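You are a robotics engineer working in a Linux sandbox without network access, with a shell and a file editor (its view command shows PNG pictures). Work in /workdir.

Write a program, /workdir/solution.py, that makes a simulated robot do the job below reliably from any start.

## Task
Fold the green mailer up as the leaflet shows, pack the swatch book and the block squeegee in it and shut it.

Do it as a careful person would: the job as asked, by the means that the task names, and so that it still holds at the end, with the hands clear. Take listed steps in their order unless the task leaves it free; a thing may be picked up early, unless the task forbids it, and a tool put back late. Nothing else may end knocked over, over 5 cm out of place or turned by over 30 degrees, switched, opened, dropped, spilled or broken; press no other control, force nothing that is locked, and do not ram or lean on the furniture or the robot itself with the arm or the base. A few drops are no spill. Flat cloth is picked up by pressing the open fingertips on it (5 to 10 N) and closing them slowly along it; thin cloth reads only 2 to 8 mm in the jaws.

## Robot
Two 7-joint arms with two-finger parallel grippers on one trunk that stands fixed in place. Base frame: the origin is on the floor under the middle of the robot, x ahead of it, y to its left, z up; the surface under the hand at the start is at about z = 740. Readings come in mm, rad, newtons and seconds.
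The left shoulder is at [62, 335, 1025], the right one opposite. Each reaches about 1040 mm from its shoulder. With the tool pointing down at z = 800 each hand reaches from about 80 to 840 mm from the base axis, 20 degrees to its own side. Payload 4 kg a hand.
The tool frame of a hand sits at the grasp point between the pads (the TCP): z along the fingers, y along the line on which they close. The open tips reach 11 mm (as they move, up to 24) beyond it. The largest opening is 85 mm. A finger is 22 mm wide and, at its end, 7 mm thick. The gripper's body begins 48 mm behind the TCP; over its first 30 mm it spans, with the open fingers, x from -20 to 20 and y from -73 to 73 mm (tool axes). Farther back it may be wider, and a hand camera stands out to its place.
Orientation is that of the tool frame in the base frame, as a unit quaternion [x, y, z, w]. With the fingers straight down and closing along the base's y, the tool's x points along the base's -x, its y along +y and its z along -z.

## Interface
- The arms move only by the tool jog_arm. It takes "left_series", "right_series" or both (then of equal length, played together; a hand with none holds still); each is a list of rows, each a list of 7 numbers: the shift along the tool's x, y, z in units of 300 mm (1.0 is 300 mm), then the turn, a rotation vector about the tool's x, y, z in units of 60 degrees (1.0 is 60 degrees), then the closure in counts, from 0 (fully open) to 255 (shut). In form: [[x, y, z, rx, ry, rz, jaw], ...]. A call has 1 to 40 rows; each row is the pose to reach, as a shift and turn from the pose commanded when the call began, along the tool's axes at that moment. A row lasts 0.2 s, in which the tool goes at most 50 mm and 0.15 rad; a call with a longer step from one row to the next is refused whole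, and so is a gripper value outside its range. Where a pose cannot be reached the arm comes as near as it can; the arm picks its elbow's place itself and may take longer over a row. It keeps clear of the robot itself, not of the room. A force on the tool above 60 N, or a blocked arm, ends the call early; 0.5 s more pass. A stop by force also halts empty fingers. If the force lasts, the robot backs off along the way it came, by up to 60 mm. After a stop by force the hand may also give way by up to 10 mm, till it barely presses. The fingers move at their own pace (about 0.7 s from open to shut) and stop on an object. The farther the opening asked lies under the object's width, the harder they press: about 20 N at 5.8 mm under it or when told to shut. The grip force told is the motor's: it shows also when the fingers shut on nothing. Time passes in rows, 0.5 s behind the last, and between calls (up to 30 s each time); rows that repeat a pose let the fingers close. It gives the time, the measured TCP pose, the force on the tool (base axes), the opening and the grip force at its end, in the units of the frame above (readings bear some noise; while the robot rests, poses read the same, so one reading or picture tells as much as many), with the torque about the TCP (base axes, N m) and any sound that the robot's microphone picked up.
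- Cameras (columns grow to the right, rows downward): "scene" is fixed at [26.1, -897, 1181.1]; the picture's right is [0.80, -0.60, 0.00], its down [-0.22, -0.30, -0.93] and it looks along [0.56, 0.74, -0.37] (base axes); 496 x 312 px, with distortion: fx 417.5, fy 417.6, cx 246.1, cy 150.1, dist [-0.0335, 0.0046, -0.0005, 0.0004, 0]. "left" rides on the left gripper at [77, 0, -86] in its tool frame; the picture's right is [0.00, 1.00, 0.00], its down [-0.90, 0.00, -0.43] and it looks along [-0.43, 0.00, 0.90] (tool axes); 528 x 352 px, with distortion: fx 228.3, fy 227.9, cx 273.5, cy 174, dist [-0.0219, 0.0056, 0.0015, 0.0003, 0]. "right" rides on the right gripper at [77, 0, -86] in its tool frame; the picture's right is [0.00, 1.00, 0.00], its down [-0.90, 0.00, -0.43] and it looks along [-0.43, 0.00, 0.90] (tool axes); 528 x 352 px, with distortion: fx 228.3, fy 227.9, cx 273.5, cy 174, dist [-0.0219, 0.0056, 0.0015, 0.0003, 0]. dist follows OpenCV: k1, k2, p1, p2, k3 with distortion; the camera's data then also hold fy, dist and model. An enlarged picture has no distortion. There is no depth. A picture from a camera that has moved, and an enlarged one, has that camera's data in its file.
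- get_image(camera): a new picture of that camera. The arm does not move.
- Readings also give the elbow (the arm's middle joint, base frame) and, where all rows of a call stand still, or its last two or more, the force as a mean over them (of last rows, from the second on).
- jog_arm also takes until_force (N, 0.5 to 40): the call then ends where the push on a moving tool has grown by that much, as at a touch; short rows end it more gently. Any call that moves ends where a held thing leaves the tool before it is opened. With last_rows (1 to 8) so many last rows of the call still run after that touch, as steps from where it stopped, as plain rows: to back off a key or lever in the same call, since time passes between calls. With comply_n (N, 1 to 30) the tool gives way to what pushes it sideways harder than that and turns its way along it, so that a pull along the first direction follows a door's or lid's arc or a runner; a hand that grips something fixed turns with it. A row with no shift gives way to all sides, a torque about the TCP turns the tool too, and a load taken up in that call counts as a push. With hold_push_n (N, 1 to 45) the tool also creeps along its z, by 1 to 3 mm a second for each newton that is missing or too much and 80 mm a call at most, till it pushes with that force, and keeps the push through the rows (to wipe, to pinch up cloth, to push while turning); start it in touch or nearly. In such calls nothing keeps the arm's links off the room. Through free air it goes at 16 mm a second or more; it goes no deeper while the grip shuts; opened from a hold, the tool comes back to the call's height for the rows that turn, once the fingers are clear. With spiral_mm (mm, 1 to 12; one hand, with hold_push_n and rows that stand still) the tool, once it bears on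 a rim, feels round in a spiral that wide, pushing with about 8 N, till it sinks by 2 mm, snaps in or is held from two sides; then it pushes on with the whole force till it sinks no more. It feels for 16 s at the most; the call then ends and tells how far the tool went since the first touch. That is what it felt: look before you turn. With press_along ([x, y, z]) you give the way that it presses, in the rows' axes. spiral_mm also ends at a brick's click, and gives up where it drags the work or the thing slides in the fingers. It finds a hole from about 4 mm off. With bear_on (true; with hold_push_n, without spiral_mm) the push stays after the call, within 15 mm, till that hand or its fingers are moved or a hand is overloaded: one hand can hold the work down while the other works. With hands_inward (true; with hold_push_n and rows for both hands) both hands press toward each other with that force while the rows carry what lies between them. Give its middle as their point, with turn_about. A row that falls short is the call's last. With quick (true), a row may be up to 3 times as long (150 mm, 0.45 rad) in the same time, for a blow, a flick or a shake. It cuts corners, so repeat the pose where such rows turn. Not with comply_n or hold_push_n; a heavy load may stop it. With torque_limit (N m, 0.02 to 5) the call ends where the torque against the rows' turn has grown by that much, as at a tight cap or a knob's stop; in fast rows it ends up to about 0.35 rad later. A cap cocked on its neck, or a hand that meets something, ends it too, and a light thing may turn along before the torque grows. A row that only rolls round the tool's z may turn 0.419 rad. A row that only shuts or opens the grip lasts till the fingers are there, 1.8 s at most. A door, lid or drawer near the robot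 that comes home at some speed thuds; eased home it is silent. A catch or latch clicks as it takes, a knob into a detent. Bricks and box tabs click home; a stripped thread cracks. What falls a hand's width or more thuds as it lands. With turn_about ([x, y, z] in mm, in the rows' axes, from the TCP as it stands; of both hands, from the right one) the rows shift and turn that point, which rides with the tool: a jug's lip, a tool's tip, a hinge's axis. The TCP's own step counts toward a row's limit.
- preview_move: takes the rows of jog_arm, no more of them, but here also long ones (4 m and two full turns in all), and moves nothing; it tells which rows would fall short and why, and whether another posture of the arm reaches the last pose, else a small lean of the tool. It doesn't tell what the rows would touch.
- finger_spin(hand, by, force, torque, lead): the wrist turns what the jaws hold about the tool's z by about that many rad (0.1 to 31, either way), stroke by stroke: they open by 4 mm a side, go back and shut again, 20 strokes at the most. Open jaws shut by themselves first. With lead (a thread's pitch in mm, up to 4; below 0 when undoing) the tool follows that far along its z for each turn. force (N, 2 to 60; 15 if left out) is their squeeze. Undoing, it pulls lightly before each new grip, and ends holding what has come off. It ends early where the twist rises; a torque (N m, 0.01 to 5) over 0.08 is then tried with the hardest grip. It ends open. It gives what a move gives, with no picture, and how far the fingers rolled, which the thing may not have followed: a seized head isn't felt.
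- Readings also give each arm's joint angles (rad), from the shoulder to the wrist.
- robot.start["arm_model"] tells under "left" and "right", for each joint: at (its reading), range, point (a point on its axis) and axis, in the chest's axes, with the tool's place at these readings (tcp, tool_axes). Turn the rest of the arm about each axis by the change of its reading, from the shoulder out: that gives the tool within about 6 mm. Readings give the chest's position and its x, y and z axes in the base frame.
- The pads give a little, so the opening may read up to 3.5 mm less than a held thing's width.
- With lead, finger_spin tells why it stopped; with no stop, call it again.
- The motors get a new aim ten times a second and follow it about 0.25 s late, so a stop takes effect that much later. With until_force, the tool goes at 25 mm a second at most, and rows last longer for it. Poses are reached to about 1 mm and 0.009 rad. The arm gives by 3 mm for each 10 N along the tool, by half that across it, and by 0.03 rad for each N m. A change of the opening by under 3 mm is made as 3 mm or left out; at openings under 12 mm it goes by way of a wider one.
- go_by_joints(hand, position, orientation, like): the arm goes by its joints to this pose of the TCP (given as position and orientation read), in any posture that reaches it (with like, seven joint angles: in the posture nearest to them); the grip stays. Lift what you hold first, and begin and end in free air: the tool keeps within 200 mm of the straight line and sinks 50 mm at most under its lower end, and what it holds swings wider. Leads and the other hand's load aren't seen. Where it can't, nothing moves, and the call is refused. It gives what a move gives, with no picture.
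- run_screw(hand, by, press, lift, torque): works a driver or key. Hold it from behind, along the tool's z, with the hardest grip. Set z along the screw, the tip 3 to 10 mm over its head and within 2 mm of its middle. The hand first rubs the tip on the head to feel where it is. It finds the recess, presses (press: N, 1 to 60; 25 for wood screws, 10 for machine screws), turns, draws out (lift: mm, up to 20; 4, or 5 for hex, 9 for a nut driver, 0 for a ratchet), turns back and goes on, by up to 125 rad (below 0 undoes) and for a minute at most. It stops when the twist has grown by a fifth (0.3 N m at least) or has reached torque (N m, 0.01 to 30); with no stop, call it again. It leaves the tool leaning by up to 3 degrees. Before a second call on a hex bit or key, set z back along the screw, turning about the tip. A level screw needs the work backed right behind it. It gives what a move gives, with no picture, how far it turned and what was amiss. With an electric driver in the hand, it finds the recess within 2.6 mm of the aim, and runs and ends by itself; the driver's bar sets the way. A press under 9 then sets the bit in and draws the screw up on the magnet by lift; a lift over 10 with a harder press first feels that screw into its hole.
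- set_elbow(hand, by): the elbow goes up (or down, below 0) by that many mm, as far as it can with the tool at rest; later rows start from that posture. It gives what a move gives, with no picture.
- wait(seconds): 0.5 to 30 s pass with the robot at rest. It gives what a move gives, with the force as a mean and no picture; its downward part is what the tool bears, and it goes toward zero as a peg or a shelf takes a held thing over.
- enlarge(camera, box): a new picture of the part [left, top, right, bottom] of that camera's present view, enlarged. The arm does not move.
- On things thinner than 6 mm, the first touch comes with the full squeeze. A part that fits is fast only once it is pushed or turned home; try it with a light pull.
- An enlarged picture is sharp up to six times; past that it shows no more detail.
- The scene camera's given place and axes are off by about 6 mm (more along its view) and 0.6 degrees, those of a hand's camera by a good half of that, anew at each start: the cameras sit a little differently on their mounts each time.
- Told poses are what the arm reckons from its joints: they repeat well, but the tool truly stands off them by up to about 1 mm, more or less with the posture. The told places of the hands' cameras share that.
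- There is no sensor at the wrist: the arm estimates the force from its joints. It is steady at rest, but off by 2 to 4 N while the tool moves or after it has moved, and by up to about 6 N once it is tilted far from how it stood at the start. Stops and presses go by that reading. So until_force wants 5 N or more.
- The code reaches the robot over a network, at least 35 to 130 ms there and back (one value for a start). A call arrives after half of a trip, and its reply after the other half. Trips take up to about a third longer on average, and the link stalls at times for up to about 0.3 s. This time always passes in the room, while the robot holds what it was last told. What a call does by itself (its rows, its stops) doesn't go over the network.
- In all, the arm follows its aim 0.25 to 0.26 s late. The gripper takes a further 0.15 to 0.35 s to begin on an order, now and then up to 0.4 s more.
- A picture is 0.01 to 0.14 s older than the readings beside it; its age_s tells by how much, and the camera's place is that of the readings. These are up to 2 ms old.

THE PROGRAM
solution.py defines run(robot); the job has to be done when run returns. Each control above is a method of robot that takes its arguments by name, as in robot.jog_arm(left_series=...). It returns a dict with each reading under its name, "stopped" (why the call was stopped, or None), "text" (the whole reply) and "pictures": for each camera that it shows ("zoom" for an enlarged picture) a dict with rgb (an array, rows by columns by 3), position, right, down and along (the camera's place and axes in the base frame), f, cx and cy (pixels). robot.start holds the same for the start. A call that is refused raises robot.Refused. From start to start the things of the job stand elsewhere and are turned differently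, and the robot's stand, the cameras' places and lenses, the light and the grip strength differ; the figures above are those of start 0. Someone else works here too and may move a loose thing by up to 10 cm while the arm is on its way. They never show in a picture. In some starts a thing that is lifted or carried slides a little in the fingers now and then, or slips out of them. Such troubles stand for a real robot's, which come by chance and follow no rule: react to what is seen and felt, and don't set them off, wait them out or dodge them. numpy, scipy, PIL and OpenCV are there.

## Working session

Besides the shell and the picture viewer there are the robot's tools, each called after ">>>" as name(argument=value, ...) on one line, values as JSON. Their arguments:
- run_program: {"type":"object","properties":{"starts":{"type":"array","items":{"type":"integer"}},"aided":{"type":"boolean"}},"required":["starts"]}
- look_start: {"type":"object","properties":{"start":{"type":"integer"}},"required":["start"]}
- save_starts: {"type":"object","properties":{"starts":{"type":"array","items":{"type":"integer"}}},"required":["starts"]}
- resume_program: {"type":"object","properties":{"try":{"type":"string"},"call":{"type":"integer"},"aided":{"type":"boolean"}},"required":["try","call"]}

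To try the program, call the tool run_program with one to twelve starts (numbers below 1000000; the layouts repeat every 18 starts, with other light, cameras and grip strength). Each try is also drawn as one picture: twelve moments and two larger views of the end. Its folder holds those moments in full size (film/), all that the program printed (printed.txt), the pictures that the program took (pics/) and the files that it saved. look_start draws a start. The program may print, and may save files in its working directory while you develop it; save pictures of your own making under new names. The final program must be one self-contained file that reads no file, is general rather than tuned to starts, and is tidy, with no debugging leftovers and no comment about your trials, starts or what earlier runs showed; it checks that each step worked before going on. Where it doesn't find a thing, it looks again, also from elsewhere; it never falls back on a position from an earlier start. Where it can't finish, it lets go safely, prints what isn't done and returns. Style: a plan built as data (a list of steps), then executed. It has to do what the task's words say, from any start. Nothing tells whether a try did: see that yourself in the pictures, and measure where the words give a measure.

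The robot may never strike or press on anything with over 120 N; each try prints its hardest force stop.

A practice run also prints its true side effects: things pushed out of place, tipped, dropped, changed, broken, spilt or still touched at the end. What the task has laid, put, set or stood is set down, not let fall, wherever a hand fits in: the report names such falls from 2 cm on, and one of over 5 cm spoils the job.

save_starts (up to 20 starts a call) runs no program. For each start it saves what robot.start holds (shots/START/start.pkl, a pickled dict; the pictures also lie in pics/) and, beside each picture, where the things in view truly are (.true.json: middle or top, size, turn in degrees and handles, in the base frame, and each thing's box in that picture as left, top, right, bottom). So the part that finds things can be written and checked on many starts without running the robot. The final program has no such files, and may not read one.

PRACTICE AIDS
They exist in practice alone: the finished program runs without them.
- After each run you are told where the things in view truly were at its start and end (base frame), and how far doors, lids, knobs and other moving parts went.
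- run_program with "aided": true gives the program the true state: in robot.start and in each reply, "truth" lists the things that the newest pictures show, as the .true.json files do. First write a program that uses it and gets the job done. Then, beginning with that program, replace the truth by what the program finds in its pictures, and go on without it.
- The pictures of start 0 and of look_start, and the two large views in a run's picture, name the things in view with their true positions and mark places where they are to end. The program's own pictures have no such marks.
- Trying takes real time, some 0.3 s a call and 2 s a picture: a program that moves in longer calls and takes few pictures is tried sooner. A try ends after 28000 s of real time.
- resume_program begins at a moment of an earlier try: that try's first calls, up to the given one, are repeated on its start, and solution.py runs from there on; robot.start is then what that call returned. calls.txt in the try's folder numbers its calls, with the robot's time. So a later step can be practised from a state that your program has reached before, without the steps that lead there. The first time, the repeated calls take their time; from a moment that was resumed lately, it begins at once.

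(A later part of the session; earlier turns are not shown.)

```bash
cd /workdir/src; cat d_arms.py f_plan.py z_dev.py
```

```text
# ---------------------------------------------------------------- moving

ROW_TIME, ROW_TURN, CALL_ROWS, CALL_TURN = 0.2, 0.14, 40, 2.8


def turn_between(a, b):
    """The rotation vector from one pose to another, in the first one's axes."""
    return Rotation.from_matrix(a.axes.T @ b.axes).as_rotvec()


class Arms:
    """Turns paths of poses into jog_arm calls, and keeps track of what was commanded and heard."""

    def __init__(self, robot):
        self.robot, self.reply, self.clicks = robot, robot.start, 0
        self.pose = {side: self.measured(side) for side in SIDES}

    def reading(self, side, name):
        return np.array(self.reply[f"{HAND[side]}_{name}"], float)

    def measured(self, side):
        return Pose(self.reading(side, "position"), Rotation.from_quat(self.reading(side, "orientation")).as_matrix(),
                    min(OPEN, self.opening(side)))

    def opening(self, side):
        return float(self.reading(side, "gripper_width"))

    def start_anew(self, side):
        """Takes the measured pose for the commanded one, as the robot does after a stop."""
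        self.pose[side] = opened(self.measured(side), self.pose[side].width)

    def in_rows(self, goals, speed):
        rows, now = [], self.pose
        for goal in goals:
            turns = {side: turn_between(now[side], pose) for side, pose in goal.items()}
            shifts = {side: pose.position - now[side].position for side, pose in goal.items()}
            count = max(max(np.linalg.norm(shifts[side]) / (speed * ROW_TIME), np.linalg.norm(turns[side]) / ROW_TURN)
                        for side in goal)
            for share in np.linspace(0, 1, max(1, int(np.ceil(count - 1e-6))) + 1)[1:]:
                rows.append({side: Pose(now[side].position + share * shifts[side],
                                        now[side].axes @ cv2.Rodrigues(share * turns[side])[0], pose.width)
                             for side, pose in goal.items()})
            now = goal
        return rows

    def play(self, rows, options):
        """Makes one call of as many rows as it can take; gives their number."""
        series = {side: [] for side in rows[0]}
        for row in rows[:CALL_ROWS]:
            turns = {side: turn_between(self.pose[side], pose) for side, pose in row.items()}
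            if max(map(np.linalg.norm, turns.values())) > CALL_TURN:
                break
            for side, pose in row.items():
                shift = (pose.position - self.pose[side].position) @ self.pose[side].axes
                closure = np.clip(255 * (1 - pose.width / OPEN), 0, 255)
                series[side].append([*map(float, (*shift / 300, *turns[side] / np.radians(60), closure))])
        self.reply = self.robot.jog_arm(**{f"{HAND[side]}_series": part for side, part in series.items()}, **options)
        self.clicks += sum(line.count("click") for line in self.reply["text"].splitlines() if "heard" in line)
        return len(next(iter(series.values())))

    def move(self, paths, speed=200, pause=0, dwell=0, touch=None, carrying=False):
        """Takes the hands through their paths ({side: poses}) in step; tells whether a touch ended the move.

        They rest for `pause` rows at each pose and `dwell` more at the last; `touch` is a force that ends it.
        """
        goals = [{side: path[min(i, len(path) - 1)] for side, path in paths.items()}
                 for i in range(max(map(len, paths.values()))) for _ in range(1 + pause)]
        rows, hitches = self.in_rows(goals + goals[-1:] * dwell, speed), 0
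        while rows:
            played = self.play(rows, {"until_force": touch} if touch else {})
            stop = self.reply["stopped"]
            early = re.search(r"row (\d+)", stop) if stop else re.search(r"out of reach.*?row (\d+)", self.reply["text"])
            played = int(early.group(1)) if early else played
            self.pose.update(rows[played - 1])
            rows = rows[played:]
            if stop or early:
                for side in paths:
                    self.start_anew(side)
                if stop and "left the tool" in stop:
                    if carrying:
                        raise Fault("the load slipped out of the fingers")
                elif stop and touch:
                    return True
                elif stop:
                    raise Fault(stop)
                rows, hitches = self.in_rows(rows[:1], speed) + rows[1:], hitches + 1
                short = max(np.linalg.norm(self.pose[side].position - path[-1].position) for side, path in paths.items())
                if hitches > 40 or (not rows and short > 15):
                    raise Fault("a hand did not reach its goal")
        return False

    def one(self, side, *poses, **how):
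        return self.move({side: poses}, **how)

    def both(self, pose_for, **how):
        return self.move({side: [pose_for(side)] for side in SIDES}, **how)

    def jaws(self, side, width, dwell=3):
        self.one(side, opened(self.pose[side], width), dwell=dwell)

    def pinch_card(self, side, dwell=3):
        self.jaws(side, SHUT, dwell)
        if not 1 < self.opening(side) < 7:
            raise Fault(f"the {HAND[side]} hand missed the card")

    def by_joints(self, side, pose, like):
        self.reply = self.robot.go_by_joints(
            hand=HAND[side], position=pose.position.tolist(),
            orientation=Rotation.from_matrix(pose.axes).as_quat().tolist(), like=like)
        self.start_anew(side)

    def check_commanded(self):
        """In free air, makes sure that the pose kept as commanded is the one that the hand is in."""
        for side in SIDES:
            pose, measured = self.pose[side], self.measured(side)
            if (np.linalg.norm(pose.position - measured.position) > 2.5
                    or np.linalg.norm(turn_between(pose, measured)) > 0.02):
                self.start_anew(side)


class Job:
    """The arms, the cameras' mounts and all that is known of the things."""

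    def __init__(self, robot):
        self.robot, self.arms = robot, Arms(robot)
        self.mounts = {side: np.zeros(6) for side in SIDES}
        self.box = None
        self.places = {}  # of the items, by name
        self.middle = 475.0  # the x at which the hands work
        self.loads = {}  # the items that the hands have taken up, by side

    def views(self, sides=SIDES):
        return [View(self.robot.get_image(camera=HAND[side])["pictures"][HAND[side]], self.mounts[side])
                for side in sides]

    def station(self, side, out, height, lean, camera=None, ahead=0):
        """An open hand's pose over the table, out to its own side and leaning that way."""
        return tips_at(vec(self.middle + ahead, -side * out, TABLE + height),
                       aim(-90 * side, lean, 90 * side if camera is None else camera), OPEN)

    def views_from(self, *station, **more):
        self.arms.both(lambda side: self.station(side, *station, **more), dwell=1)
        self.arms.check_commanded()
        return self.views()

    def stand_by(self):
        """Takes both hands clear of the mailer and gives their pictures of it."""
        return self.views_from(235, 200, 55)

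    def overview(self):
        """Pictures of the whole table top."""
        return self.views_from(330, 330, 0) + self.views_from(200, 330, 25)

    def look(self, expected):
        """Measures the mailer anew; the creases named may be far from the angles expected of them."""
        box, views = self.box.bent(expected), self.stand_by()
        for attempt in range(3):
            if attempt == 2:
                views = views + self.views_from(200, 330, 25) + self.stand_by()
            if attempt:
                box = box.moved(search(views, {"card": box.surface(22)}, box.place, (160, 160, 100), (16, 16, 10))[0])
            seen, matched = fit_outline(views, scan_creases(views, box, list(PANELS)[1:] if attempt else expected))
            if matched > 40 and misfit(views, seen) < 0.09:
                self.box = seen
                return views
        raise Fault("the mailer is not seen in a shape that is known")

    def let_go(self):
        """Sets down what is carried, opens the fingers a little and draws the hands back along them, then up."""
        arms = self.arms
        for side in SIDES:
            height, load = arms.pose[side].position[2] - TABLE, self.loads.pop(side, None)
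            try:
                if load and abs(arms.opening(side) - load.width) < 5:
                    arms.one(side, shifted(arms.pose[side], (22 - height) * Z), touch=8)
                if height < 200:
                    arms.jaws(side, min(OPEN, arms.opening(side) + (7 if arms.opening(side) > 30 else 20)))
                    back = shifted(arms.pose[side], -100 * arms.pose[side].axes[:, 2])
                    arms.one(side, back, shifted(back, vec(0, -side * 60, 80)), speed=100)
            except (Fault, self.robot.Refused) as fault:
                print(f"the {HAND[side]} hand was held up while letting go: {fault}")


# ---------------------------------------------------------------- the plan

# folds: for each crease that a step moves, the angle expected of it and the least and most that will do
# check: a further look, which gives what is amiss or None
Step = namedtuple("Step", "name action arguments folds check", defaults=((), None, None))
ATTEMPTS = 3


def on_side(side, names, angles):
    return {f"{HAND[side]} {name}": angles for name in names}


PLAN = [
    Step("take up the working posture", take_posture),
    Step("lay the blank out", lay_out),
    Step("calibrate the cameras", calibrate),
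    Step("raise the front wall", raise_front_wall, (),
         {"front wall": (87, 75, 105), **{f"{hand} front ear": (-30, -60, 110) for hand in HAND.values()}}),
    Step("raise the back wall", raise_back_wall, (),
         {"back wall": (92, 84, 105), "lid": (1, -20, 20), "flap": (3, -30, 60),
          **{f"{hand} back ear": (-35, -60, 110) for hand in HAND.values()}}),
    Step("turn the mailer's front to the robot", turn_to_front),
    *(Step(f"fold the {HAND[side]} ears in", fold_ears, (side,),
           on_side(side, ("front ear", "back ear"), (89, 70, 110))) for side in (LEFT, RIGHT)),
    *(Step(f"roll the {HAND[side]} side wall in", roll_side_wall, (side,),
           {**on_side(side, ("outer wall",), (90, 82, 100)),
            **on_side(side, ("wall top", "inner wall"), (90, 60, 120))}) for side in (RIGHT, LEFT)),
    Step("bend the lid back", open_lid, (), {"back wall": (89, 80, 100), "lid": (-35, -60, -22)}),
    *(Step(f"pack the {item.name}", pack, (item,), {}, check_packed) for item in ITEMS),
    Step("fold the flap", fold_flap, (), {"lid": (-17, -40, 10), "flap": (67, 38, 100)}),
    Step("fold the wings", fold_wings, (),
         {"lid": (-17, -40, 10), **{f"{hand} wing": (90, 55, 125) for hand in HAND.values()}}),
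    Step("shut the lid", shut_lid, (), {"lid": (91, 85, 115), "flap": (88, 70, 110)}),
]


def attempt(job, step):
    """Carries a step out once and looks at what came of it; gives what is amiss, or None."""
    amiss = None
    try:
        step.action(job, *step.arguments)
    except (Fault, job.robot.Refused) as fault:
        amiss = str(fault)
        job.let_go()
    if step.folds is not None:
        job.look({name: expected for name, (expected, _, _) in step.folds.items()})
        for name, (_, least, most) in step.folds.items():
            if not least <= job.box.angle(name) <= most:
                amiss = amiss or f"the {name} stands at {job.box.angle(name):.0f} degrees"
    return step.check(job, *step.arguments) if step.check else amiss


def carry_out(job, step):
    for _ in range(ATTEMPTS):
        amiss = attempt(job, step)
        if amiss is None:
            return
        print(f"{step.name}: {amiss}")
    raise Fault(f"it failed {ATTEMPTS} times")


def run(robot):
    job = Job(robot)
    for number, step in enumerate(PLAN):
        try:
            carry_out(job, step)
        except (Fault, robot.Refused) as fault:
            job.let_go()
            print(f"Gave up: {fault}. Not done:", "; ".join(rest.name for rest in PLAN[number:]))
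            return
    print("The mailer is folded, packed and shut.")


# ================= dev only
import json, time, traceback
np.set_printoptions(precision=1, suppress=True, linewidth=220)
class Spy:
    def __init__(s, r): s.r, s.n, s.truth, s.start, s.Refused, s.clock = r, 0, {}, r.start, r.Refused, 0; s.note(r.start); s.peak = 0
    def note(s, rep):
        for t in rep.get('truth', []): s.truth[t['name'].replace('green mailer ', '')] = t
        s.clock = rep.get('clock', s.clock)
    def __getattr__(s, name):
        def call(**k):
            rep = getattr(s.r, name)(**k); s.n += 1; s.note(rep)
            if name in ('jog_arm', 'go_by_joints'):
                s.peak = max([s.peak] + [np.linalg.norm(rep[h + '_wrist_force']) for h in ('left', 'right')])
                fn = [f.name for f in traceback.extract_stack() if f.name not in ('move', 'one', 'both', 'play', 'call')][-1]
                ex = [l[:150] for l in rep['text'].split('\n') if 'heard' in l or 'out of reach' in l]
                if rep['stopped'] or ex: print('   ', s.n, fn, (rep['stopped'] or '')[:75], *ex, file=STEPS, flush=True)
                LOG.write(f"{s.n} {fn} t={s.clock} " + ' | '.join(f"{h[0]} {np.array(rep[h+'_position'])} F{np.array(rep[h+'_wrist_force'])} w{rep[h+'_gripper_width']} q{np.round(rep[h+'_joint angles'],2).tolist()}" for h in ('left', 'right')) + '\n'); LOG.flush()
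            return rep
        return call
LOG = open('log.txt', 'w'); STEPS = open('steps.txt', 'w')
short = lambda n: ''.join(w[0] for w in n.split())
_attempt, _fit, _misfit, _find = attempt, fit_outline, misfit, find_item
last = {}
def fit_outline(*a):
    r = _fit(*a); last['n'] = r[1]; return r
def misfit(*a):
    last['m'] = _misfit(*a); last.setdefault('ms', []).append(round(float(last['m']), 3)); return last['m']
def find_item(views, item, *a):
    p = _find(views, item, *a); t = SPY.truth.get(item.name)
    if t: LOG.write(f"item {item.name} {p} true {t['centre']} {t['yaw']} tilt {t['tilt']}\n")
    return p
def attempt(job, step):
    SPY.peak = 0; last.clear(); amiss = 'x'
    try:
        amiss = _attempt(job, step); return amiss
    finally:
        T, o = SPY.truth, ''
        if job.box is not None:
            t = T.get('green mailer')
            o = f"{job.box.place}" + (f" e{job.box.place - vec(*t['centre'][:2], t['yaw'])}" if t else '') + f" n{last.get('n')} m{last.get('ms', [0])[-3:]} {last.get('b', '')}"
            for n in PANELS:
                tn = T.get('tuck flap' if n == 'flap' else n.replace('wing', 'lid wing'), {}).get('now')
                a = job.box.angle(n)
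                if n in (step.folds or {}) or (tn is not None and abs(tn - a) > 12 and 'wall top' not in n and 'inner' not in n): o += f" {short(n)}={a:.0f}" + (f"/{tn:.0f}" if tn is not None else '')
            LOG.write('STATE ' + json.dumps(dict(step=PLAN.index(step), call=SPY.n + BASE, ok=amiss is None, place=job.box.place.tolist(), angles={k: float(v) for k, v in job.box.angles.items()}, middle=float(job.middle), places={k: list(map(float, v)) for k, v in job.places.items()}, mounts={k: v.tolist() for k, v in job.mounts.items()})) + '\n'); LOG.flush()
        print(f"[{SPY.n + BASE}] {SPY.clock:.0f}s {PLAN.index(step)} {step.action.__name__} F{SPY.peak:.0f} {o}", *([job.mounts[s] * [1, 1, 1, 57.3, 57.3, 57.3] for s in SIDES] if step.action is calibrate else []), '' if amiss is None else f'!! {amiss}', file=STEPS, flush=True)
_find_blank = find_blank
def find_blank(job):
    r = _find_blank(job); last.setdefault('b', []).append(np.round([*job.box.at(HUB)[:2], job.box.place[2]]).astype(int).tolist()); return r
BASE, STATE, STOP = 0, None, 99
def run(robot):
    global SPY, BASE
    SPY = Spy(robot); job = Job(SPY); first = 0
    if STATE:
        job.box = Mailer(STATE['place'], STATE['angles']); job.middle = STATE['middle']; BASE = STATE['call']
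        job.places = {k: vec(*v) for k, v in STATE['places'].items()}
        for k, v in STATE['mounts'].items(): job.mounts[int(k)][:] = v
        first = STATE['step'] + STATE['ok']
    for number, step in list(enumerate(PLAN))[first:STOP + 1]:
        try: carry_out(job, step)
        except (Fault, robot.Refused) as fault:
            job.let_go(); print(f"Gave up: {fault}. at", step.name); return
    print("DONE")
def snap(job, tag, P=(0, 0, 50), half=150, side=None, only=None):
    if not hasattr(job, 'scene'): job.scene = SPY.get_image(camera='scene')['pictures']['scene']
    c = job.scene; d = job.box.at(P) - c['position']; z = d @ c['along']
    u = c['cx'] + c['f'] * (d @ c['right']) / z; v = c['cy'] + c['f'] * (d @ c['down']) / z; k = half * c['f'] / z
    SPY.enlarge(camera='scene', box=[int(max(0, u - k)), int(max(0, v - k * .63)), int(min(496, u + k)), int(min(312, v + k * .63))])
    T, M, a = SPY.truth, turn(Z, job.box.place[2]), job.arms
    o = ' '.join(f"{short(n)}={t['now']:.0f}" for n, t in sorted(T.items()) if 'now' in t and abs(t['now']) > .6 and (only is None or short(n) in only.split()))
    m = T.get('green mailer')
    print(SPY.n + BASE, tag, *([f"F{a.reading(side, 'wrist_force') @ M} e{(a.measured(side).position - a.pose[side].position) @ M} w{a.opening(side)}"] if side else []), o, m['centre'][:2], m['yaw'], m['tilt'] or '')
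```

```bash
cd /workdir/src; sed -n 1,300p e_steps.py
```

```text
# ---------------------------------------------------------------- the items

GRIP_HEIGHT = 3  # of the fingertips over an item's underside


def item_grip(item, place, height, width):
    """The hand over an item, camera turned inward, with the tips at a height once they are on the item."""
    camera = 105 * item.side + wrap(place[2] - 105 * item.side, 180)
    return opened(tips_at(vec(*place[:2], TABLE + height), aim(0, 0, camera), item.width), width)


def pick_up(job, item):
    """Goes over the item, looks again until it lies under the hand, and takes it; gives its place."""
    arms, side, place = job.arms, item.side, job.places[item.name]
    for _ in range(4):
        arms.one(side, item_grip(item, place, 120, OPEN), dwell=1)
        seen = find_item(job.views([side]), item, place, (150, 150))
        if seen is None:
            arms.one(side, job.station(side, 300, 250, 0))
            find_items(job, job.overview(), [item])
            place = job.places[item.name]
            continue
        steady = np.linalg.norm(seen[:2] - place[:2]) < 25 and abs(wrap(seen[2] - place[2], 180)) < 25
        job.places[item.name] = place = seen
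        if steady:
            arms.one(side, item_grip(item, place, 45, OPEN))
            if not arms.one(side, item_grip(item, place, GRIP_HEIGHT, OPEN), touch=12):
                arms.jaws(side, SHUT)
                if abs(arms.opening(side) - item.width) < 4:
                    job.loads[side] = item
                    return place
            arms.jaws(side, OPEN)
    raise Fault(f"the {item.name} could not be taken")


def carry(job, item, *stops):
    """Carries the item by way of (place, height of its underside), making sure that it is still held."""
    job.arms.one(item.side, *(item_grip(item, place, height + GRIP_HEIGHT, SHUT) for place, height in stops),
                 speed=150, carrying=True)
    if abs(job.arms.opening(item.side) - item.width) > 5:
        raise Fault(f"the {item.name} slipped out of the fingers")


def set_down(job, item, place, floor, width):
    """Lowers the item until it rests, opens the fingers to a width and lifts them out."""
    arms, side = job.arms, item.side
    arms.one(side, item_grip(item, place, floor + GRIP_HEIGHT - 0.5, SHUT), touch=8)
    arms.jaws(side, width)
    del job.loads[side]
    arms.one(side, item_grip(item, place, 130, width), speed=120, dwell=1)


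def find_items(job, views, items):
    for item in items:
        place = find_item(views, item, (job.middle + 30, 0), (330, 640))
        if place is None:
            elsewhere = job.views_from(330, 300, 0, camera=180) + job.views_from(330, 300, 0, ahead=120)
            place = find_item(elsewhere, item, (job.middle + 30, 0), (330, 640))
        if place is None:
            raise Fault(f"the {item.name} is not to be seen")
        job.places[item.name] = place


def pack(job, item):
    """Carries an item over its own end of the mailer and lays it on what is in there."""
    inside, outside = ((*job.box.at((u, 0.5, 0))[:2], job.box.place[2]) for u in (0, item.side * 240))
    place = pick_up(job, item)
    carry(job, item, (place, 20), ((*place[:2], inside[2]), 20), (outside, 20), (outside, 78), (inside, 78))
    carry(job, item, (inside, item.floor + 22))
    set_down(job, item, inside, item.floor, item.width + 6.5)


def check_packed(job, item):
    """Looks into the mailer: the item has to lie in it, clear of where the flap and wings go."""
    box = job.box
    job.arms.one(item.side, item_grip(item, box.place, 130, OPEN), dwell=1)
    place = find_item(job.views([item.side]), item, box.place, (50, 50), item.floor)
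    job.arms.one(item.side, job.station(item.side, 235, 200, 55))
    if place is None:
        return f"the {item.name} is not in the mailer"
    corners = placed(grid([-item.length / 2, item.length / 2], [-item.width / 2, item.width / 2], [0]), place)
    if (abs((corners - box.at((0, 0, 0))) @ turn(Z, box.place[2]))[:, :2] > vec(78, 47)).any():
        return f"the {item.name} lies askew in the mailer"
    return None


# ---------------------------------------------------------------- laying the blank out

POSTURE = [-0.3, 0.55, -0.9, 1.5, 0.45, 1.35, 1.0]  # leaves the wrists room to turn the cameras inward


def take_posture(job):
    for side in SIDES:
        job.arms.by_joints(side, job.station(side, 330, 330, 0), POSTURE)


def find_blank(job):
    views = job.overview()
    for _ in range(2):
        blank = Mailer((0, 0, 0))
        place, _ = search(views, {"card": blank.surface(30)}, (job.middle, 0, 0), (280, 400, 180), (20, 20, 10))
        blank, matched = fit_outline(views, blank.moved(place))
        if matched > 80 and misfit(views, blank) < 0.12:
            job.box = blank
            return views
        views = job.stand_by() + job.views_from(200, 330, 0, camera=180)
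    raise Fault("the flat mailer is not to be seen")


def plan_route(job, views):
    """Chooses where to work, between the table's edge and the leaflet; gives the way there for the blank's middle."""
    edge, leaflet = table_limits(views, job.box, job.places[BOOK.name])

    def farthest(y):
        room = (BLANK_RADIUS + 12) ** 2 - (leaflet[:, 1] - y) ** 2
        return (leaflet[room > 0, 0] - np.sqrt(room[room > 0])).min(initial=600)

    job.middle = min(farthest(0), max(475, edge + 212))
    x, y, _ = job.box.at(HUB)
    lane = min(x, job.middle, *map(farthest, np.linspace(0, y, 6)))
    return np.array([(x, y), (lane, y), (lane, 0), (job.middle, 0)])


def clearance(job, item, places, route):
    """How far an item at each place would be from where the blank and low fingers will pass."""
    outline = placed(border(item.length, item.width, 0), places)[..., :2]
    path = np.vstack([np.linspace(a, b, 8) for a, b in zip(route, route[1:])])
    swept = np.linalg.norm(outline[..., None, :] - path, axis=-1).min(-1) - BLANK_RADIUS - 12
    worked = np.linalg.norm(outline - route[-1], axis=-1) - 300
    reached = (abs(outline - vec(box_x(job), 0)) - vec(170, 342)).max(-1)
    return np.minimum.reduce([swept, worked, reached]).min(-1)


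def put_aside(job, item, views, route):
    """Moves an item to the nearest free spot of the table that is out of the way."""
    old = job.places[item.name]
    spots = grid(np.arange(job.middle - 150, job.middle + 220, 12), -item.side * np.arange(300, 540, 12), [0])
    ground = placed(grid(np.linspace(-1, 1, 9) * (item.length / 2 + 25), np.linspace(-42, 42, 7), [0]), spots)
    free = np.max([view.sample("table", ground) for view in views], 0) > 0.5
    free |= (abs((ground[..., :2] - old[:2]) @ turn(Z, old[2])[:2, :2]) < vec(item.length, item.width) / 2 + 25).all(-1)
    spots = spots[(free.mean(1) > 0.96) & (clearance(job, item, spots, route) > 15)]
    if not len(spots):
        raise Fault(f"there is no free spot for the {item.name}")
    spot = spots[np.linalg.norm(spots[:, :2] - old[:2], axis=1).argmin()]
    carry(job, item, (pick_up(job, item), 12), (spot, 12))
    set_down(job, item, spot, 0, OPEN)
    job.arms.one(item.side, job.station(item.side, 330, 250, 0))


# Fingertips slip on the big panels when they turn the blank, so they press on the small ones far from its middle.
FINGER_SPOTS = np.array([(side * u, v, 0) for u, v in ((190, 10), (115, -84), (58, -90), (106, 178), (45, 252))
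                         for side in SIDES]) - HUB


def slide_blank(job, route):
    """Presses a fingertip of each hand on the blank, slides it along the route and turns its lid toward the left."""
    yaw = wrap(job.box.place[2])
    spin = np.clip(-yaw, -62, 62)
    spots = FINGER_SPOTS @ turn(Z, yaw + spin / 2).T
    leftward = spots[:, 1] / np.linalg.norm(spots, axis=1)
    spot = {LEFT: spots[leftward.argmax()], RIGHT: spots[leftward.argmin()]}
    shares = np.linspace(-0.56, 0.56, 11)  # more than the whole turn, as the blank lags behind the fingers
    stroke = [(point, shares[0] * spin) for point in route] + [(route[-1], share * spin) for share in shares[1:]]

    def fingers(stops, height):
        return {side: [tips_at(vec(*point, TABLE + height) + turn(Z, angle) @ spot[side],
                               aim(0, 0, 180 - 20 * side + angle)) for point, angle in stops] for side in SIDES}

    job.arms.move(fingers(stroke[:1], 25))
    job.arms.move(fingers(stroke[:1], -5), speed=60, dwell=1)
    job.arms.move(fingers(stroke, -5), speed=60, dwell=1)
    job.arms.move(fingers(stroke[-1:], 25), speed=100)
    job.arms.both(lambda side: job.station(side, 260, 200, 0))


def lay_out(job):
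    """Clears the items out of the way and brings the blank to the middle, lid to the left."""
    for _ in range(10):
        views = find_blank(job)
        find_items(job, views, ITEMS)
        route = plan_route(job, views)
        in_the_way = [item for item in ITEMS if clearance(job, item, [job.places[item.name]], route)[0] < 0]
        if in_the_way:
            for item in in_the_way:
                put_aside(job, item, views, route)
        elif (abs(route[0] - route[-1]) > vec(12, 20)).any() or abs(wrap(job.box.place[2])) > 5:
            slide_blank(job, route)
        else:
            return
    raise Fault("the blank does not come to lie in the middle")


def calibrate(job):
    """Finds how each camera sits on its hand, from views of the blank with the hands turned different ways."""
    views = (job.views_from(140, 230, 0, camera=180, ahead=-30) + job.views_from(170, 300, 25)
             + job.views_from(140, 230, 0, camera=0, ahead=30) + job.stand_by())
    box, matched = fit_outline(views, job.box.moved((*job.box.place[:2], wrap(job.box.place[2]))),
                               list(job.mounts.values()))
    if matched < 300 or misfit(views, box) > 0.06:
        for mount in job.mounts.values():
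            mount[:] = 0
        raise Fault("the views of the blank do not agree")
    job.box = box


# ---------------------------------------------------------------- front and back walls

UPRIGHT = aim(0, 0, 180)
ON_TABLE = -3  # the height to aim at for a fingertip that is to bear on the table, lest it ride up on the card


def lift_edge(job, side, u, hinge, length):
    """Raises a flat panel with a fingertip that pushes on its free edge, toward the hinge and up."""
    def finger(angle, radius):
        cos, sin = cos_sin(angle)
        v = hinge + np.sign(hinge) * (radius * cos + 5.5)
        return job.box.tips((u, v, radius * sin if angle else ON_TABLE), UPRIGHT)

    job.arms.one(side, finger(0, length - 8), speed=40, dwell=1)
    job.arms.one(side, *(finger(angle, length - 8 + angle * 0.04) for angle in range(4, 69, 4)))
    job.arms.one(side, finger(68, length + 15), finger(41, length + 30))


def fold_wall_over(job, side, u, lean, sink):
    """Pushes the wall on this hand's side far over and presses it till it sinks, so that it springs back upright."""
    arms, axes = job.arms, aim(-90 * side, lean, 180)

    def finger(angle):
        cos, sin = cos_sin(angle)
        edge = -side * 5.5 * np.clip((angle - 127.5) / 12.5, -1, 1)
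        return job.box.tips((u, -side * (56.5 + 48 * cos + 2 * sin), 1.5 + 48 * sin - 2 * cos), axes, SHUT, (0, edge))

    arms.one(side, *map(finger, range(38, 151, 8)))
    depth, over = 8, finger(150)
    for _ in range(10):
        arms.one(side, shifted(over, -depth * Z), speed=30, dwell=5)
        missing = sink - (over.position - arms.measured(side).position)[2]
        if missing < 0.7:
            break
        if arms.reading(side, "wrist_force")[2] > 32:
            arms.one(side, over, speed=40)
        else:
            depth += np.clip(2 * missing, 2, 6)
    arms.one(side, over, *map(finger, range(144, 70, -6)), speed=40)


def raise_front_wall(job):
    arms, box, leaning = job.arms, job.box, aim(-90, 40, 180)

    def holder(z):
        return box.lowest_tip((25, 28, z), aim(90, 45, -90), OPEN)

    lifter = [box.tips((25, -130, z), UPRIGHT) for z in (120, 10, ON_TABLE)]
    arms.move({RIGHT: lifter[:1], LEFT: [holder(120)]})
    arms.move({RIGHT: lifter[1:], LEFT: [holder(10), holder(-11)]}, dwell=1)
    if box.angle("front wall") < 20:
        lift_edge(job, RIGHT, 25, -56.5, 60)
    arms.one(RIGHT, *(box.lowest_tip((25, v, z), leaning) for v, z in ((-135, 25), (-120, 5), (-105, 8))))
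    fold_wall_over(job, RIGHT, 25, 40, 8)
    arms.one(RIGHT, box.tips((25, -110, 100), leaning))
    arms.one(LEFT, holder(120))


def raise_back_wall(job):
    """Lifts the flap's edge, swings flap, lid and back wall up by it, then folds the wall over."""
    arms, box, leaning = job.arms, job.box, aim(90, 42, 180)

    def on_lid(z):
        return box.lowest_tip((0, 165, z), aim(-90, 42, 90), OPEN)

    def on_side_panel(z):
        return box.tips((-190, 0, z), aim(180, 8, 180), OPEN)

    def on_flap(wall, lid, flap, width=SHUT, radius=30):
        v, z = vec(56.5, 1.5) + sum(length * vec(*cos_sin(angle)) for length, angle in
                                    ((61.2, wall), (LID_LENGTH, wall + lid), (radius, flap)))
        return box.tips((0, v, z), aim(90, 90 - flap, 180), width)

    lying = box.angle("back wall") < 35
    if lying and box.angle("flap") < 25:
        arms.move({LEFT: [box.tips((0, 295, z), UPRIGHT) for z in (120, 10, ON_TABLE)],
                   RIGHT: [on_lid(z) for z in (130, 10, -11)]}, dwell=1)
        lift_edge(job, LEFT, 0, 227.2, 54)
        arms.one(RIGHT, on_lid(110))
    arms.one(RIGHT, *map(on_side_panel, (110, 10, -8)))
    if lying:
        arms.one(LEFT, on_flap(0, 0, 40, 36, 75), on_flap(0, 0, 40, 36), dwell=1)
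        arms.pinch_card(LEFT, 4)
        arms.one(LEFT, *(on_flap(angle, 8, min(100, 38 + angle * 0.62)) for angle in range(4, 121, 8)), dwell=2)
        arms.one(LEFT, *(on_flap(angle, 0, min(100, 38 + angle * 0.62)) for angle in range(116, 58, -8)),
                 on_flap(58, 0, 72))
        arms.jaws(LEFT, 30)
        arms.one(LEFT, on_flap(58, 0, 72, 30, 75))
    arms.one(LEFT, box.lowest_tip((-20, 250, 190), leaning), box.lowest_tip((-20, 190, 30), leaning))
    fold_wall_over(job, LEFT, -20, 42, 13)
    arms.one(LEFT, box.tips((-20, 150, 60), leaning), box.tips((-20, 240, 160), leaning))
    arms.one(RIGHT, on_side_panel(130), box.tips((-150, -170, 160), UPRIGHT, OPEN))


# ---------------------------------------------------------------- ears and side walls
```

```bash
cd /workdir/src; sed -n 300,600p e_steps.py
```

```text
# ---------------------------------------------------------------- ears and side walls

def box_x(job):
    """The x at which the mailer stands once its front faces the robot."""
    return min(job.middle, 475)


def wall_grip(box, side, width=SHUT, back=0, lean=32, roll=0):
    """The hand on the front wall; with roll, the mailer is tipped about the edge at this hand's end."""
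    axes = turn(X, 1) @ from_side(side, lean)
    tipping, edge = turn(Y, side * roll), vec(side * 93.3, 0, 0)
    return box.tips(edge + tipping @ (vec(side * 38, -57, 31.5) - back * axes[:, 2] - edge), tipping @ axes, width)


def beside(box, side, width=48):
    return box.tips((side * 230, -50, 130), from_side(side, 45), width)


def take_wall(job, side, lean=32):
    job.arms.one(side, *(wall_grip(job.box, side, 30, back, lean) for back in (120, 0)))
    job.arms.pinch_card(side)


def release_wall(job, side, lean=32):
    job.arms.jaws(side, 30, 2)
    job.arms.one(side, wall_grip(job.box, side, 30, 120, lean))


def turn_to_front(job):
    """Turns the mailer by its front wall until that faces the robot, one end toward each hand."""
    job.middle = box_x(job)
    goal = vec(job.middle, 0, -90)
    take_wall(job, RIGHT, 0)
    job.arms.one(RIGHT, *(wall_grip(job.box.moved(place), RIGHT, lean=0)
                          for place in np.linspace(job.box.place, goal, 19)[1:]), dwell=1)
    job.box = job.box.moved(goal)
    release_wall(job, RIGHT, 0)
    job.look({})
    if (abs(job.box.place - goal) > vec(25, 25, 6)).any():
        raise Fault("the mailer did not follow the hand")


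def fold_tab_over(job, side, jaws_at, lead_in):
    """Sweeps an ear or a wing round with one finger and pinches it flat onto its panel, so that it will stay square.

    jaws_at(out, inward, width) is the pose with that finger at a place off the hinge; lead_in lists the first places.
    """
    arms = job.arms
    arms.one(side, jaws_at(75, lead_in[0][1], 48), jaws_at(*lead_in[0], 48))
    sweep = (*lead_in[1:], (32, 8), (24, 18), (14, 25), (3, 27), (-10, 26), (-22, 24))
    arms.one(side, *(jaws_at(*place, 48) for place in sweep), speed=100)
    arms.one(side, jaws_at(-22, 1.5, SHUT), dwell=5)
    if not 4 < arms.opening(side) < 9:
        raise Fault(f"the {HAND[side]} hand does not feel two layers of card")


def release_tab(job, side, jaws_at):
    job.arms.one(side, jaws_at(-22, 14, 15), jaws_at(-20, 23, 24), pause=2)
    job.arms.one(side, jaws_at(20, 24, 24), speed=60)
    job.arms.one(side, jaws_at(75, 24, 24))


def fold_ears(job, side):
    take_wall(job, -side)
    job.arms.one(side, beside(job.box, side))
    for end in (-1, 1):
        def jaws_at(out, inward, width):
            place = side * (89.9 + out), end * (57 - inward + width / 2), 33.5
            return job.box.tips(place, from_side(side, 70), width)

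        # An ear that stands back would be pushed end-on, so the finger draws its tip outward at first.
        fold_tab_over(job, side, jaws_at, ((19, -56), (21, -44), (29, -30), (36, -10)))
        release_tab(job, side, jaws_at)
    job.arms.one(side, beside(job.box, side))
    release_wall(job, -side)


# The outer finger's u and z, the hand's lean and its opening.  The dip at a lean of 62 creases the wall's top
# before its inner part, so that the tabs come down low enough to find their slots.
ROLLING = ((175, 38, 55, 42), (160, 40, 55, 42), (136, 50, 55, 42), (115, 52, 58, 42), (104, 50, 60, 42),
           (96, 45, 62, 40), (96, 25, 62, 40), (96, 20, 62, 40), (96, 20, 62, 40), (96, 26, 55, 42), (96, 34, 40, 42),
           (96, 38, 25, 42), (95.5, 38, 10, 42), (95.5, 36, 0, 42), (95.5, 30, 0, 36), (95.5, 22, 0, 30),
           (95.5, 15, 0, 25))


def roll_side_wall(job, side):
    """Raises the outer wall, rolls the inner one over the ears and presses its tabs into their slots."""
    arms, box = job.arms, job.box

    def tips(u, z, lean, width=SHUT, v=0):
        return box.tips((side * u, v, z), aim(90 - 90 * side, lean, -90), width)

    def outer_finger(u, z, lean, width):
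        cos, sin = cos_sin(lean)
        return tips(u - width / 2 * cos, z + width / 2 * sin, lean, width)

    take_wall(job, -side)
    clicks, outer = arms.clicks, box.angle(f"{HAND[side]} outer wall")
    if outer < 80:
        arms.one(side, tips(250, 100, 45))
        if outer < 25:
            arms.move({side: [tips(240, 8, 48)], -side: [wall_grip(box, -side, roll=6)]}, dwell=1)
            arms.one(side, tips(205, 8, 48))
            arms.move({side: [tips(200, 20, 48), tips(185, 45, 50), tips(165, 66, 55)],
                       -side: [wall_grip(box, -side)]}, dwell=1)
        arms.one(side, *(outer_finger(*stage) for stage in ROLLING), speed=100, pause=1, dwell=2)
        arms.one(side, outer_finger(95.5, 15, 0, 19), dwell=3)
        for _ in range(5):  # the tabs may stick on the base; each new squeeze takes them farther
            arms.one(side, tips(90.5, 17, 0), tips(90, 20, 0), pause=2)
            if arms.opening(side) < 11.5:
                break
            arms.one(side, outer_finger(97.5, 14, 0, arms.opening(side) + 7), dwell=3)
        arms.one(side, tips(90, 20, 0, 14), tips(88, 20, 0, 24), tips(88, 78, 0, 24), pause=3)
    else:
        arms.one(side, tips(110, 130, 0))
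    for v in (0, -20, 15):
        arms.one(side, tips(86, 74, 0, v=v), dwell=3)
        arms.one(side, tips(86, 52, 0, v=v), speed=40, dwell=3)
        arms.one(side, tips(86, 74, 0, v=v))
        if arms.clicks >= clicks + 2:
            break
    arms.one(side, tips(86, 110, 0), tips(200, 170, 20, v=-20))
    release_wall(job, -side)
    if arms.clicks == clicks and outer < 80:
        raise Fault("the tabs were not heard to click")


# ---------------------------------------------------------------- the lid

def along_lid(angle):
    """The directions along a panel that leans at this angle, and across it toward its inner face."""
    cos, sin = cos_sin(angle)
    return vec(0, cos, sin), vec(0, -sin, cos)


def lid_slope(box):
    return box.angle("back wall") + box.angle("lid")


def lid_jaws(box, side, slope, u, inward=0, width=SHUT, lean=75):
    """The hand at its own end of the lid, jaws across the card."""
    along, across = along_lid(slope)
    return box.tips(LID_HINGE + side * u * X + 62 * along + inward * across,
                    turn(X, slope - 90) @ from_side(side, lean), width)


def take_lid(job):
    slope = lid_slope(job.box)
    job.arms.one(LEFT, *(lid_jaws(job.box, LEFT, slope, u, width=50) for u in (180, 64)))
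    job.arms.pinch_card(LEFT)
    return slope


def swing_lid(job, start, end):
    job.arms.one(LEFT, *(lid_jaws(job.box, LEFT, slope, 64) for slope in np.linspace(start, end, 12)), dwell=2)


def release_lid(job, slope):
    job.arms.jaws(LEFT, 40, 2)
    job.arms.one(LEFT, lid_jaws(job.box, LEFT, slope, 180, width=40))


def open_lid(job):
    """Bends the lid far back, so that it stays out of the way while the items go in."""
    take_wall(job, RIGHT)
    swing_lid(job, take_lid(job), 15)
    swing_lid(job, 15, 53)
    release_lid(job, 53)
    release_wall(job, RIGHT)


def fold_flap(job):
    """Folds the flap only part of the way: what it springs back will hold the lid shut."""
    along, across = along_lid(85)

    def finger(angle, radius=42, back=0):
        cos, sin = cos_sin(angle)
        clear = 1.5 * cos + 11 * np.clip((90 - angle) / 20, -1, 1) + back
        return job.box.tips(LID_HINGE - 15 * X + (LID_LENGTH + radius * cos + 1.5 * sin) * along
                            + (radius * sin - clear) * across, aim(0, 0, -90))

    swing_lid(job, take_lid(job), 85)
    job.arms.one(RIGHT, job.box.tips((150, 60, 260), aim(0, 0, -90)), finger(0, 90, 30), finger(0, 42, 30))
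    job.arms.one(RIGHT, *map(finger, range(0, 129, 8)), speed=100, dwell=5)
    job.arms.one(RIGHT, *(finger(angle, 46) for angle in range(128, 60, -12)), finger(50, 90),
                 job.box.tips((170, 0, 250), aim(0, 0, -90)))
    swing_lid(job, 85, 74)
    release_lid(job, 74)


def swing_wing(job, side, slope, start, far, end):
    """Pinches a wing, if it stands at the first angle, swings it to the second and lets go at the third."""
    arms, (along, _) = job.arms, along_lid(slope)
    hinge = job.box.at(LID_HINGE + side * 82 * X)

    def jaws(angle, out=20, width=SHUT):
        flat = lid_jaws(job.box, side, slope, 82 + out, 0, width, 50)
        swing = turn(turn(Z, job.box.place[2]) @ along, -side * angle)
        return Pose(hinge + swing @ (flat.position - hinge), swing @ flat.axes, width)

    arms.one(side, *(jaws(start * share, 75, 40) for share in (0, 0.5, 1)), jaws(start, width=40))
    arms.jaws(side, SHUT)
    angles = [*np.linspace(start, far, 9), *np.linspace(far, end, 5)] if arms.opening(side) > 1 else [start]
    arms.one(side, *map(jaws, angles))
    arms.jaws(side, 30, 2)
    arms.one(side, *(jaws(angles[-1] * share, 75, 30) for share in (1, 0.5, 0)))


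def fold_wings(job):
    """The lid gives way unless it is held: each hand holds it while the other folds its wing."""
    def jaws_of(side):
        return lambda out, inward, width: lid_jaws(job.box, side, slope, 82 + out, inward - width / 2, width)

    def fold(side):
        swing_wing(job, side, slope, 0, 60, 30)  # pushed while its crease is new, it would twist the whole mailer
        fold_tab_over(job, side, jaws_of(side), ((32, -16),))

    slope = take_lid(job)
    fold(RIGHT)
    release_lid(job, slope)
    fold(LEFT)
    release_tab(job, LEFT, jaws_of(LEFT))
    job.arms.one(LEFT, beside(job.box, LEFT))
    take_wall(job, LEFT)
    release_tab(job, RIGHT, jaws_of(RIGHT))
    swing_wing(job, RIGHT, slope, 95, 55, 85)  # the long pinch has set this one past square
    release_wall(job, LEFT)


def shut_lid(job):
    """One hand bears on a side wall; the other draws the lid forward and steers the flap in between its fingers."""
    arms, box = job.arms, job.box
    upright = from_side(LEFT, 0)

    def holder(z, out=0):
        return box.tips((89.5 + out, 0, 64 + z), from_side(RIGHT, 85), 60, (-11, 0))

    def hook(slope):
        along, _ = along_lid(slope)
        z = min(152, (LID_HINGE + LID_LENGTH * along)[2] - 17) if slope > 90 else 152
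        radius = LID_LENGTH if slope < 90 else (z - LID_HINGE[2]) / along[2]
        return box.tips((-10, LID_HINGE[1] + radius * along[1] + 1.5 - OPEN / 2, z), upright, OPEN)

    def fork(slope, flap, flap_radius=35, tilt=None, width=None):
        (along, across), (down_flap, across_flap) = along_lid(slope), along_lid(slope + flap)
        crease = LID_HINGE + LID_LENGTH * along
        on_lid, on_flap = crease - 20 * along - 1.5 * across, crease + flap_radius * down_flap - 1.5 * across_flap
        if tilt is None:
            tilt = min(115, np.degrees(np.arctan2(*(on_flap - on_lid)[:0:-1])) % 360 - 90)
            up, forward = along_lid(tilt)
            on_lid = on_lid - along * ((on_lid - on_flap) @ up) / (along @ up)
            width = (on_flap - on_lid) @ forward
        return box.tips(on_lid + along_lid(tilt)[1] * width / 2 - 10 * X, turn(X, tilt - 90) @ upright, width)

    slope = lid_slope(box)
    first = hook(min(slope - 11, 140))
    arms.move({LEFT: [box.tips((-180, 40, 260), upright, OPEN), shifted(first, 70 * Z)],
               RIGHT: [holder(25, 60), holder(12)]})
    arms.one(RIGHT, holder(-9), speed=60, dwell=2)
    if slope < 155:
        arms.one(LEFT, first, speed=80)
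        if slope < 119:
            arms.one(LEFT, *map(hook, np.linspace(slope + 2, 118, 6)), fork(119, 68, tilt=66, width=OPEN),
                     *(fork(angle, 68, tilt=66, width=50) for angle in (120, 120, 121)), speed=80, pause=1)
        tucking = ((124, 68), (125, 78), (127, 88), (130, 98), (135, 106), (142, 112), (149, 112), (154, 112),
                   (158, 110, 33), (162, 106, 28))
        arms.one(LEFT, *(fork(max(angle, min(slope + 2, 142)), *rest) for angle, *rest in tucking), speed=80, pause=1)
        arms.one(LEFT, *(box.tips((-10, v, z), upright, 66) for v, z in ((-28, 78), (-30, 58))), speed=40, dwell=2)
        arms.one(LEFT, box.tips((-10, -30, 110), upright, 66), speed=60)
    arms.one(LEFT, box.tips((-10, -38, 120), upright), dwell=3)
    arms.one(LEFT, box.tips((-10, -38, 58), upright), speed=40, dwell=3)
    arms.one(LEFT, box.tips((-10, -38, 160), upright), speed=80)
    arms.one(RIGHT, holder(20), holder(40, 70))
```

```bash
cd /workdir/runs; cut -c1-230 053_start7/steps.txt; echo; cut -c1-230 053_start8/steps.txt
```

```text
[2] 16s 0 take_posture F1  
    15 set_down stopped in row 1 (left hand): the force on the tool changed by as much as w
    48 slide_blank stopped in row 11 (right hand): the force on the tool passed its limit at 6
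[52] 111s 1 lay_out F23 [ 389.4   34.4 -113.5] e[ 10.4  15.4 -10.5] n288 m[0.014, 0.015, 0.015] [[504, 47, -171], [504, 47, -171], [431, 16, -114]] !! stopped in row 11 (right hand): the force on the tool passed its limit at 60 N 
[91] 182s 1 lay_out F21 [420.2 -46.4  -1.4] e[-2.8 -3.4 -0.4] n245 m[0.015, 0.016, 0.015] [[420, 6, -103], [412, -14, -50], [421, -4, -6], [421, -1, -1]] 
[103] 200s 2 calibrate F4 [422.3 -43.5  -1.5] e[-0.7 -0.5 -0.5] n1219 m[0.01]  [ 0.7  1.4 -5.5 -0.3 -0.3  0.1] [-2.1  4.6  4.6 -0.4  0.  -0.1] 
[118] 230s 3 raise_front_wall F27 [422.9 -43.4  -1.3] e[-1.1 -0.4 -0.3] n361 m[0.014]  fw=87/86 rfe=-31/-30 lfe=-32/-30 
[143] 288s 4 raise_back_wall F33 [423.6 -45.5  -1.8] e[-0.4 -0.5  0.2] n253 m[0.018]  bw=92/95 l=2/-2 f=-28/4 rbe=-43/-39 lbe=-41/-39 
[151] 304s 5 turn_to_front F3 [422.9  -2.2 -89.7] e[-1.1 -1.2  0.3] n263 m[0.034]  
[172] 336s 6 fold_ears F7 [421.1  -1.8 -89.4] e[-0.9 -0.8 -0.4] n279 m[0.028]  lfe=89/92 lbe=90/91 
[193] 369s 7 fold_ears F7 [420.7  -1.5 -89.6] e[-1.3 -0.5 -0.6] n294 m[0.02]  rfe=90/92 rbe=89/92 
    201 roll_side_wall stopped in row 1 (right hand): the held thing left the tool; the commanded 
    206 roll_side_wall  heard: click, click
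[213] 409s 8 roll_side_wall F23 [421.1  -1.2 -89.5] e[-0.9  0.8  0.5] n309 m[0.02]  row=88/90 rwt=88/93 riw=90/86 
    225 roll_side_wall  heard: click, click
[233] 450s 9 roll_side_wall F25 [420.4  -2.5 -89.4] e[-0.6 -0.5 -0.4] n302 m[0.02]  low=91/90 lwt=90/93 liw=90/86 
[246] 472s 10 open_lid F7 [419.6  -2.3 -89.3] e[-0.4 -0.3 -0.3] n292 m[0.033]  bw=88/89 l=-35/-37 
[262] 503s 11 pack F5 [419.8  -2.1 -89.4] e[-0.2 -0.1 -0.4] n282 m[0.037]  
[278] 532s 12 pack F5 [419.8  -2.2 -89.4] e[-0.2 -0.2 -0.4] n299 m[0.051]  
[290] 564s 13 fold_flap F6 [421.   -5.8 -90. ] e[-0.   0.2  0. ] n280 m[0.062]  l=-11/-18 f=59/66 
[329] 638s 14 fold_wings F8 [421.4  -9.2 -90.1] e[-0.6 -0.2 -0.1] n293 m[0.063]  l=-14/-18 rw=77/86 lw=93/92 
    334 shut_lid stopped in row 24 (left hand): the held thing left the tool; the commanded 
[343] 671s 15 shut_lid F24 [422.5  -9.2 -90.4] e[-0.5 -0.2 -0.4] n370 m[0.012]  l=98/91 f=88/88 rw=76/89 

[2] 8s 0 take_posture F2  
[56] 101s 1 lay_out F19 [476.3 -49.1  -3.9] e[5.3 0.9 0.1] n204 m[0.03, 0.027, 0.026] [[390, -20, -89], [390, -20, -89], [476, -11, -31], [479, -4, -4]] 
[68] 120s 2 calibrate F4 [471.  -49.8  -4.2] e[-0.   0.2 -0.2] n1257 m[0.01]  [-2.   6.4 -3.2 -0.4  0.4  0.3] [-0.5  1.9 10.8 -0.6 -0.1  0. ] 
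[83] 151s 3 raise_front_wall F29 [471.7 -49.5  -4. ] e[-0.3  0.5 -0. ] n378 m[0.012]  fw=88/86 rfe=-31/-28 lfe=-30/-28 
[109] 211s 4 raise_back_wall F34 [471.7 -51.4  -4.5] e[0.7 0.6 0.5] n305 m[0.016]  fw=91/78 bw=97/97 l=-3/-2 f=2/3 rbe=-43/-41 lbe=-43/-41 
[117] 227s 5 turn_to_front F4 [474.9   0.9 -89.9] e[-0.1  0.9  0.1] n268 m[0.037]  
[138] 260s 6 fold_ears F6 [474.8   0.7 -89.8] e[-0.2  0.7  0.2] n272 m[0.032]  lfe=89/92 lbe=90/91 
[159] 293s 7 fold_ears F5 [473.4   0.6 -89.7] e[-0.6  0.6  0.3] n289 m[0.02]  rfe=89/92 rbe=90/91 
    166 roll_side_wall stopped in row 40 (right hand): the held thing left the tool; the commanded
    172 roll_side_wall  heard: click, click
[179] 333s 8 roll_side_wall F21 [472.6   1.7 -89.5] e[-0.4  1.7  0.5] n308 m[0.018]  row=90/90 rwt=89/93 riw=90/86 
    192 roll_side_wall  heard: click, click
[199] 373s 9 roll_side_wall F23 [471.8   0.9 -89.2] e[-0.2  0.9 -0.2] n298 m[0.022]  low=91/90 lwt=90/93 liw=90/86 
[212] 397s 10 open_lid F7 [470.9   0.9 -89. ] e[-0.1  0.9 -0. ] n295 m[0.035]  bw=88/89 l=-35/-36 
[228] 428s 11 pack F3 [470.3   1.  -89.1] e[ 0.3 -0.  -0.1] n296 m[0.039]  
    234 carry stopped in row 18 (right hand): the held thing left the tool; the commanded
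[242] 453s 12 pack F5 [470.6   1.3 -89.1] e[ 0.6  0.3 -0.1] n308 m[0.038]  !! the block squeegee is not in the mailer
[260] 482s 12 pack F4 [470.6   1.4 -89.1] e[ 0.6  0.4 -0.1] n304 m[0.049]  
[272] 513s 13 fold_flap F6 [473.1   0.2 -88.8] e[0.1 0.2 0.2] n278 m[0.061]  l=-10/-17 f=60/66 
[311] 590s 14 fold_wings F7 [473.8  -1.6 -88.7] e[-0.2  0.4  0.3] n307 m[0.054]  l=-12/-17 rw=80/86 lw=90/92 
    318 shut_lid stopped in row 3 (left hand): the held thing left the tool; the commanded p
[326] 624s 15 shut_lid F21 [473.3  -1.7 -88.1] e[0.3 0.3 0.9] n289 m[0.032]  l=51/50 f=52/52 !! the lid stands at 51 degrees
[339] 651s 15 shut_lid F19 [473.3  -1.8 -88.4] e[0.3 0.2 0.6] n444 m[0.012]  l=90/92 f=88/88 
```

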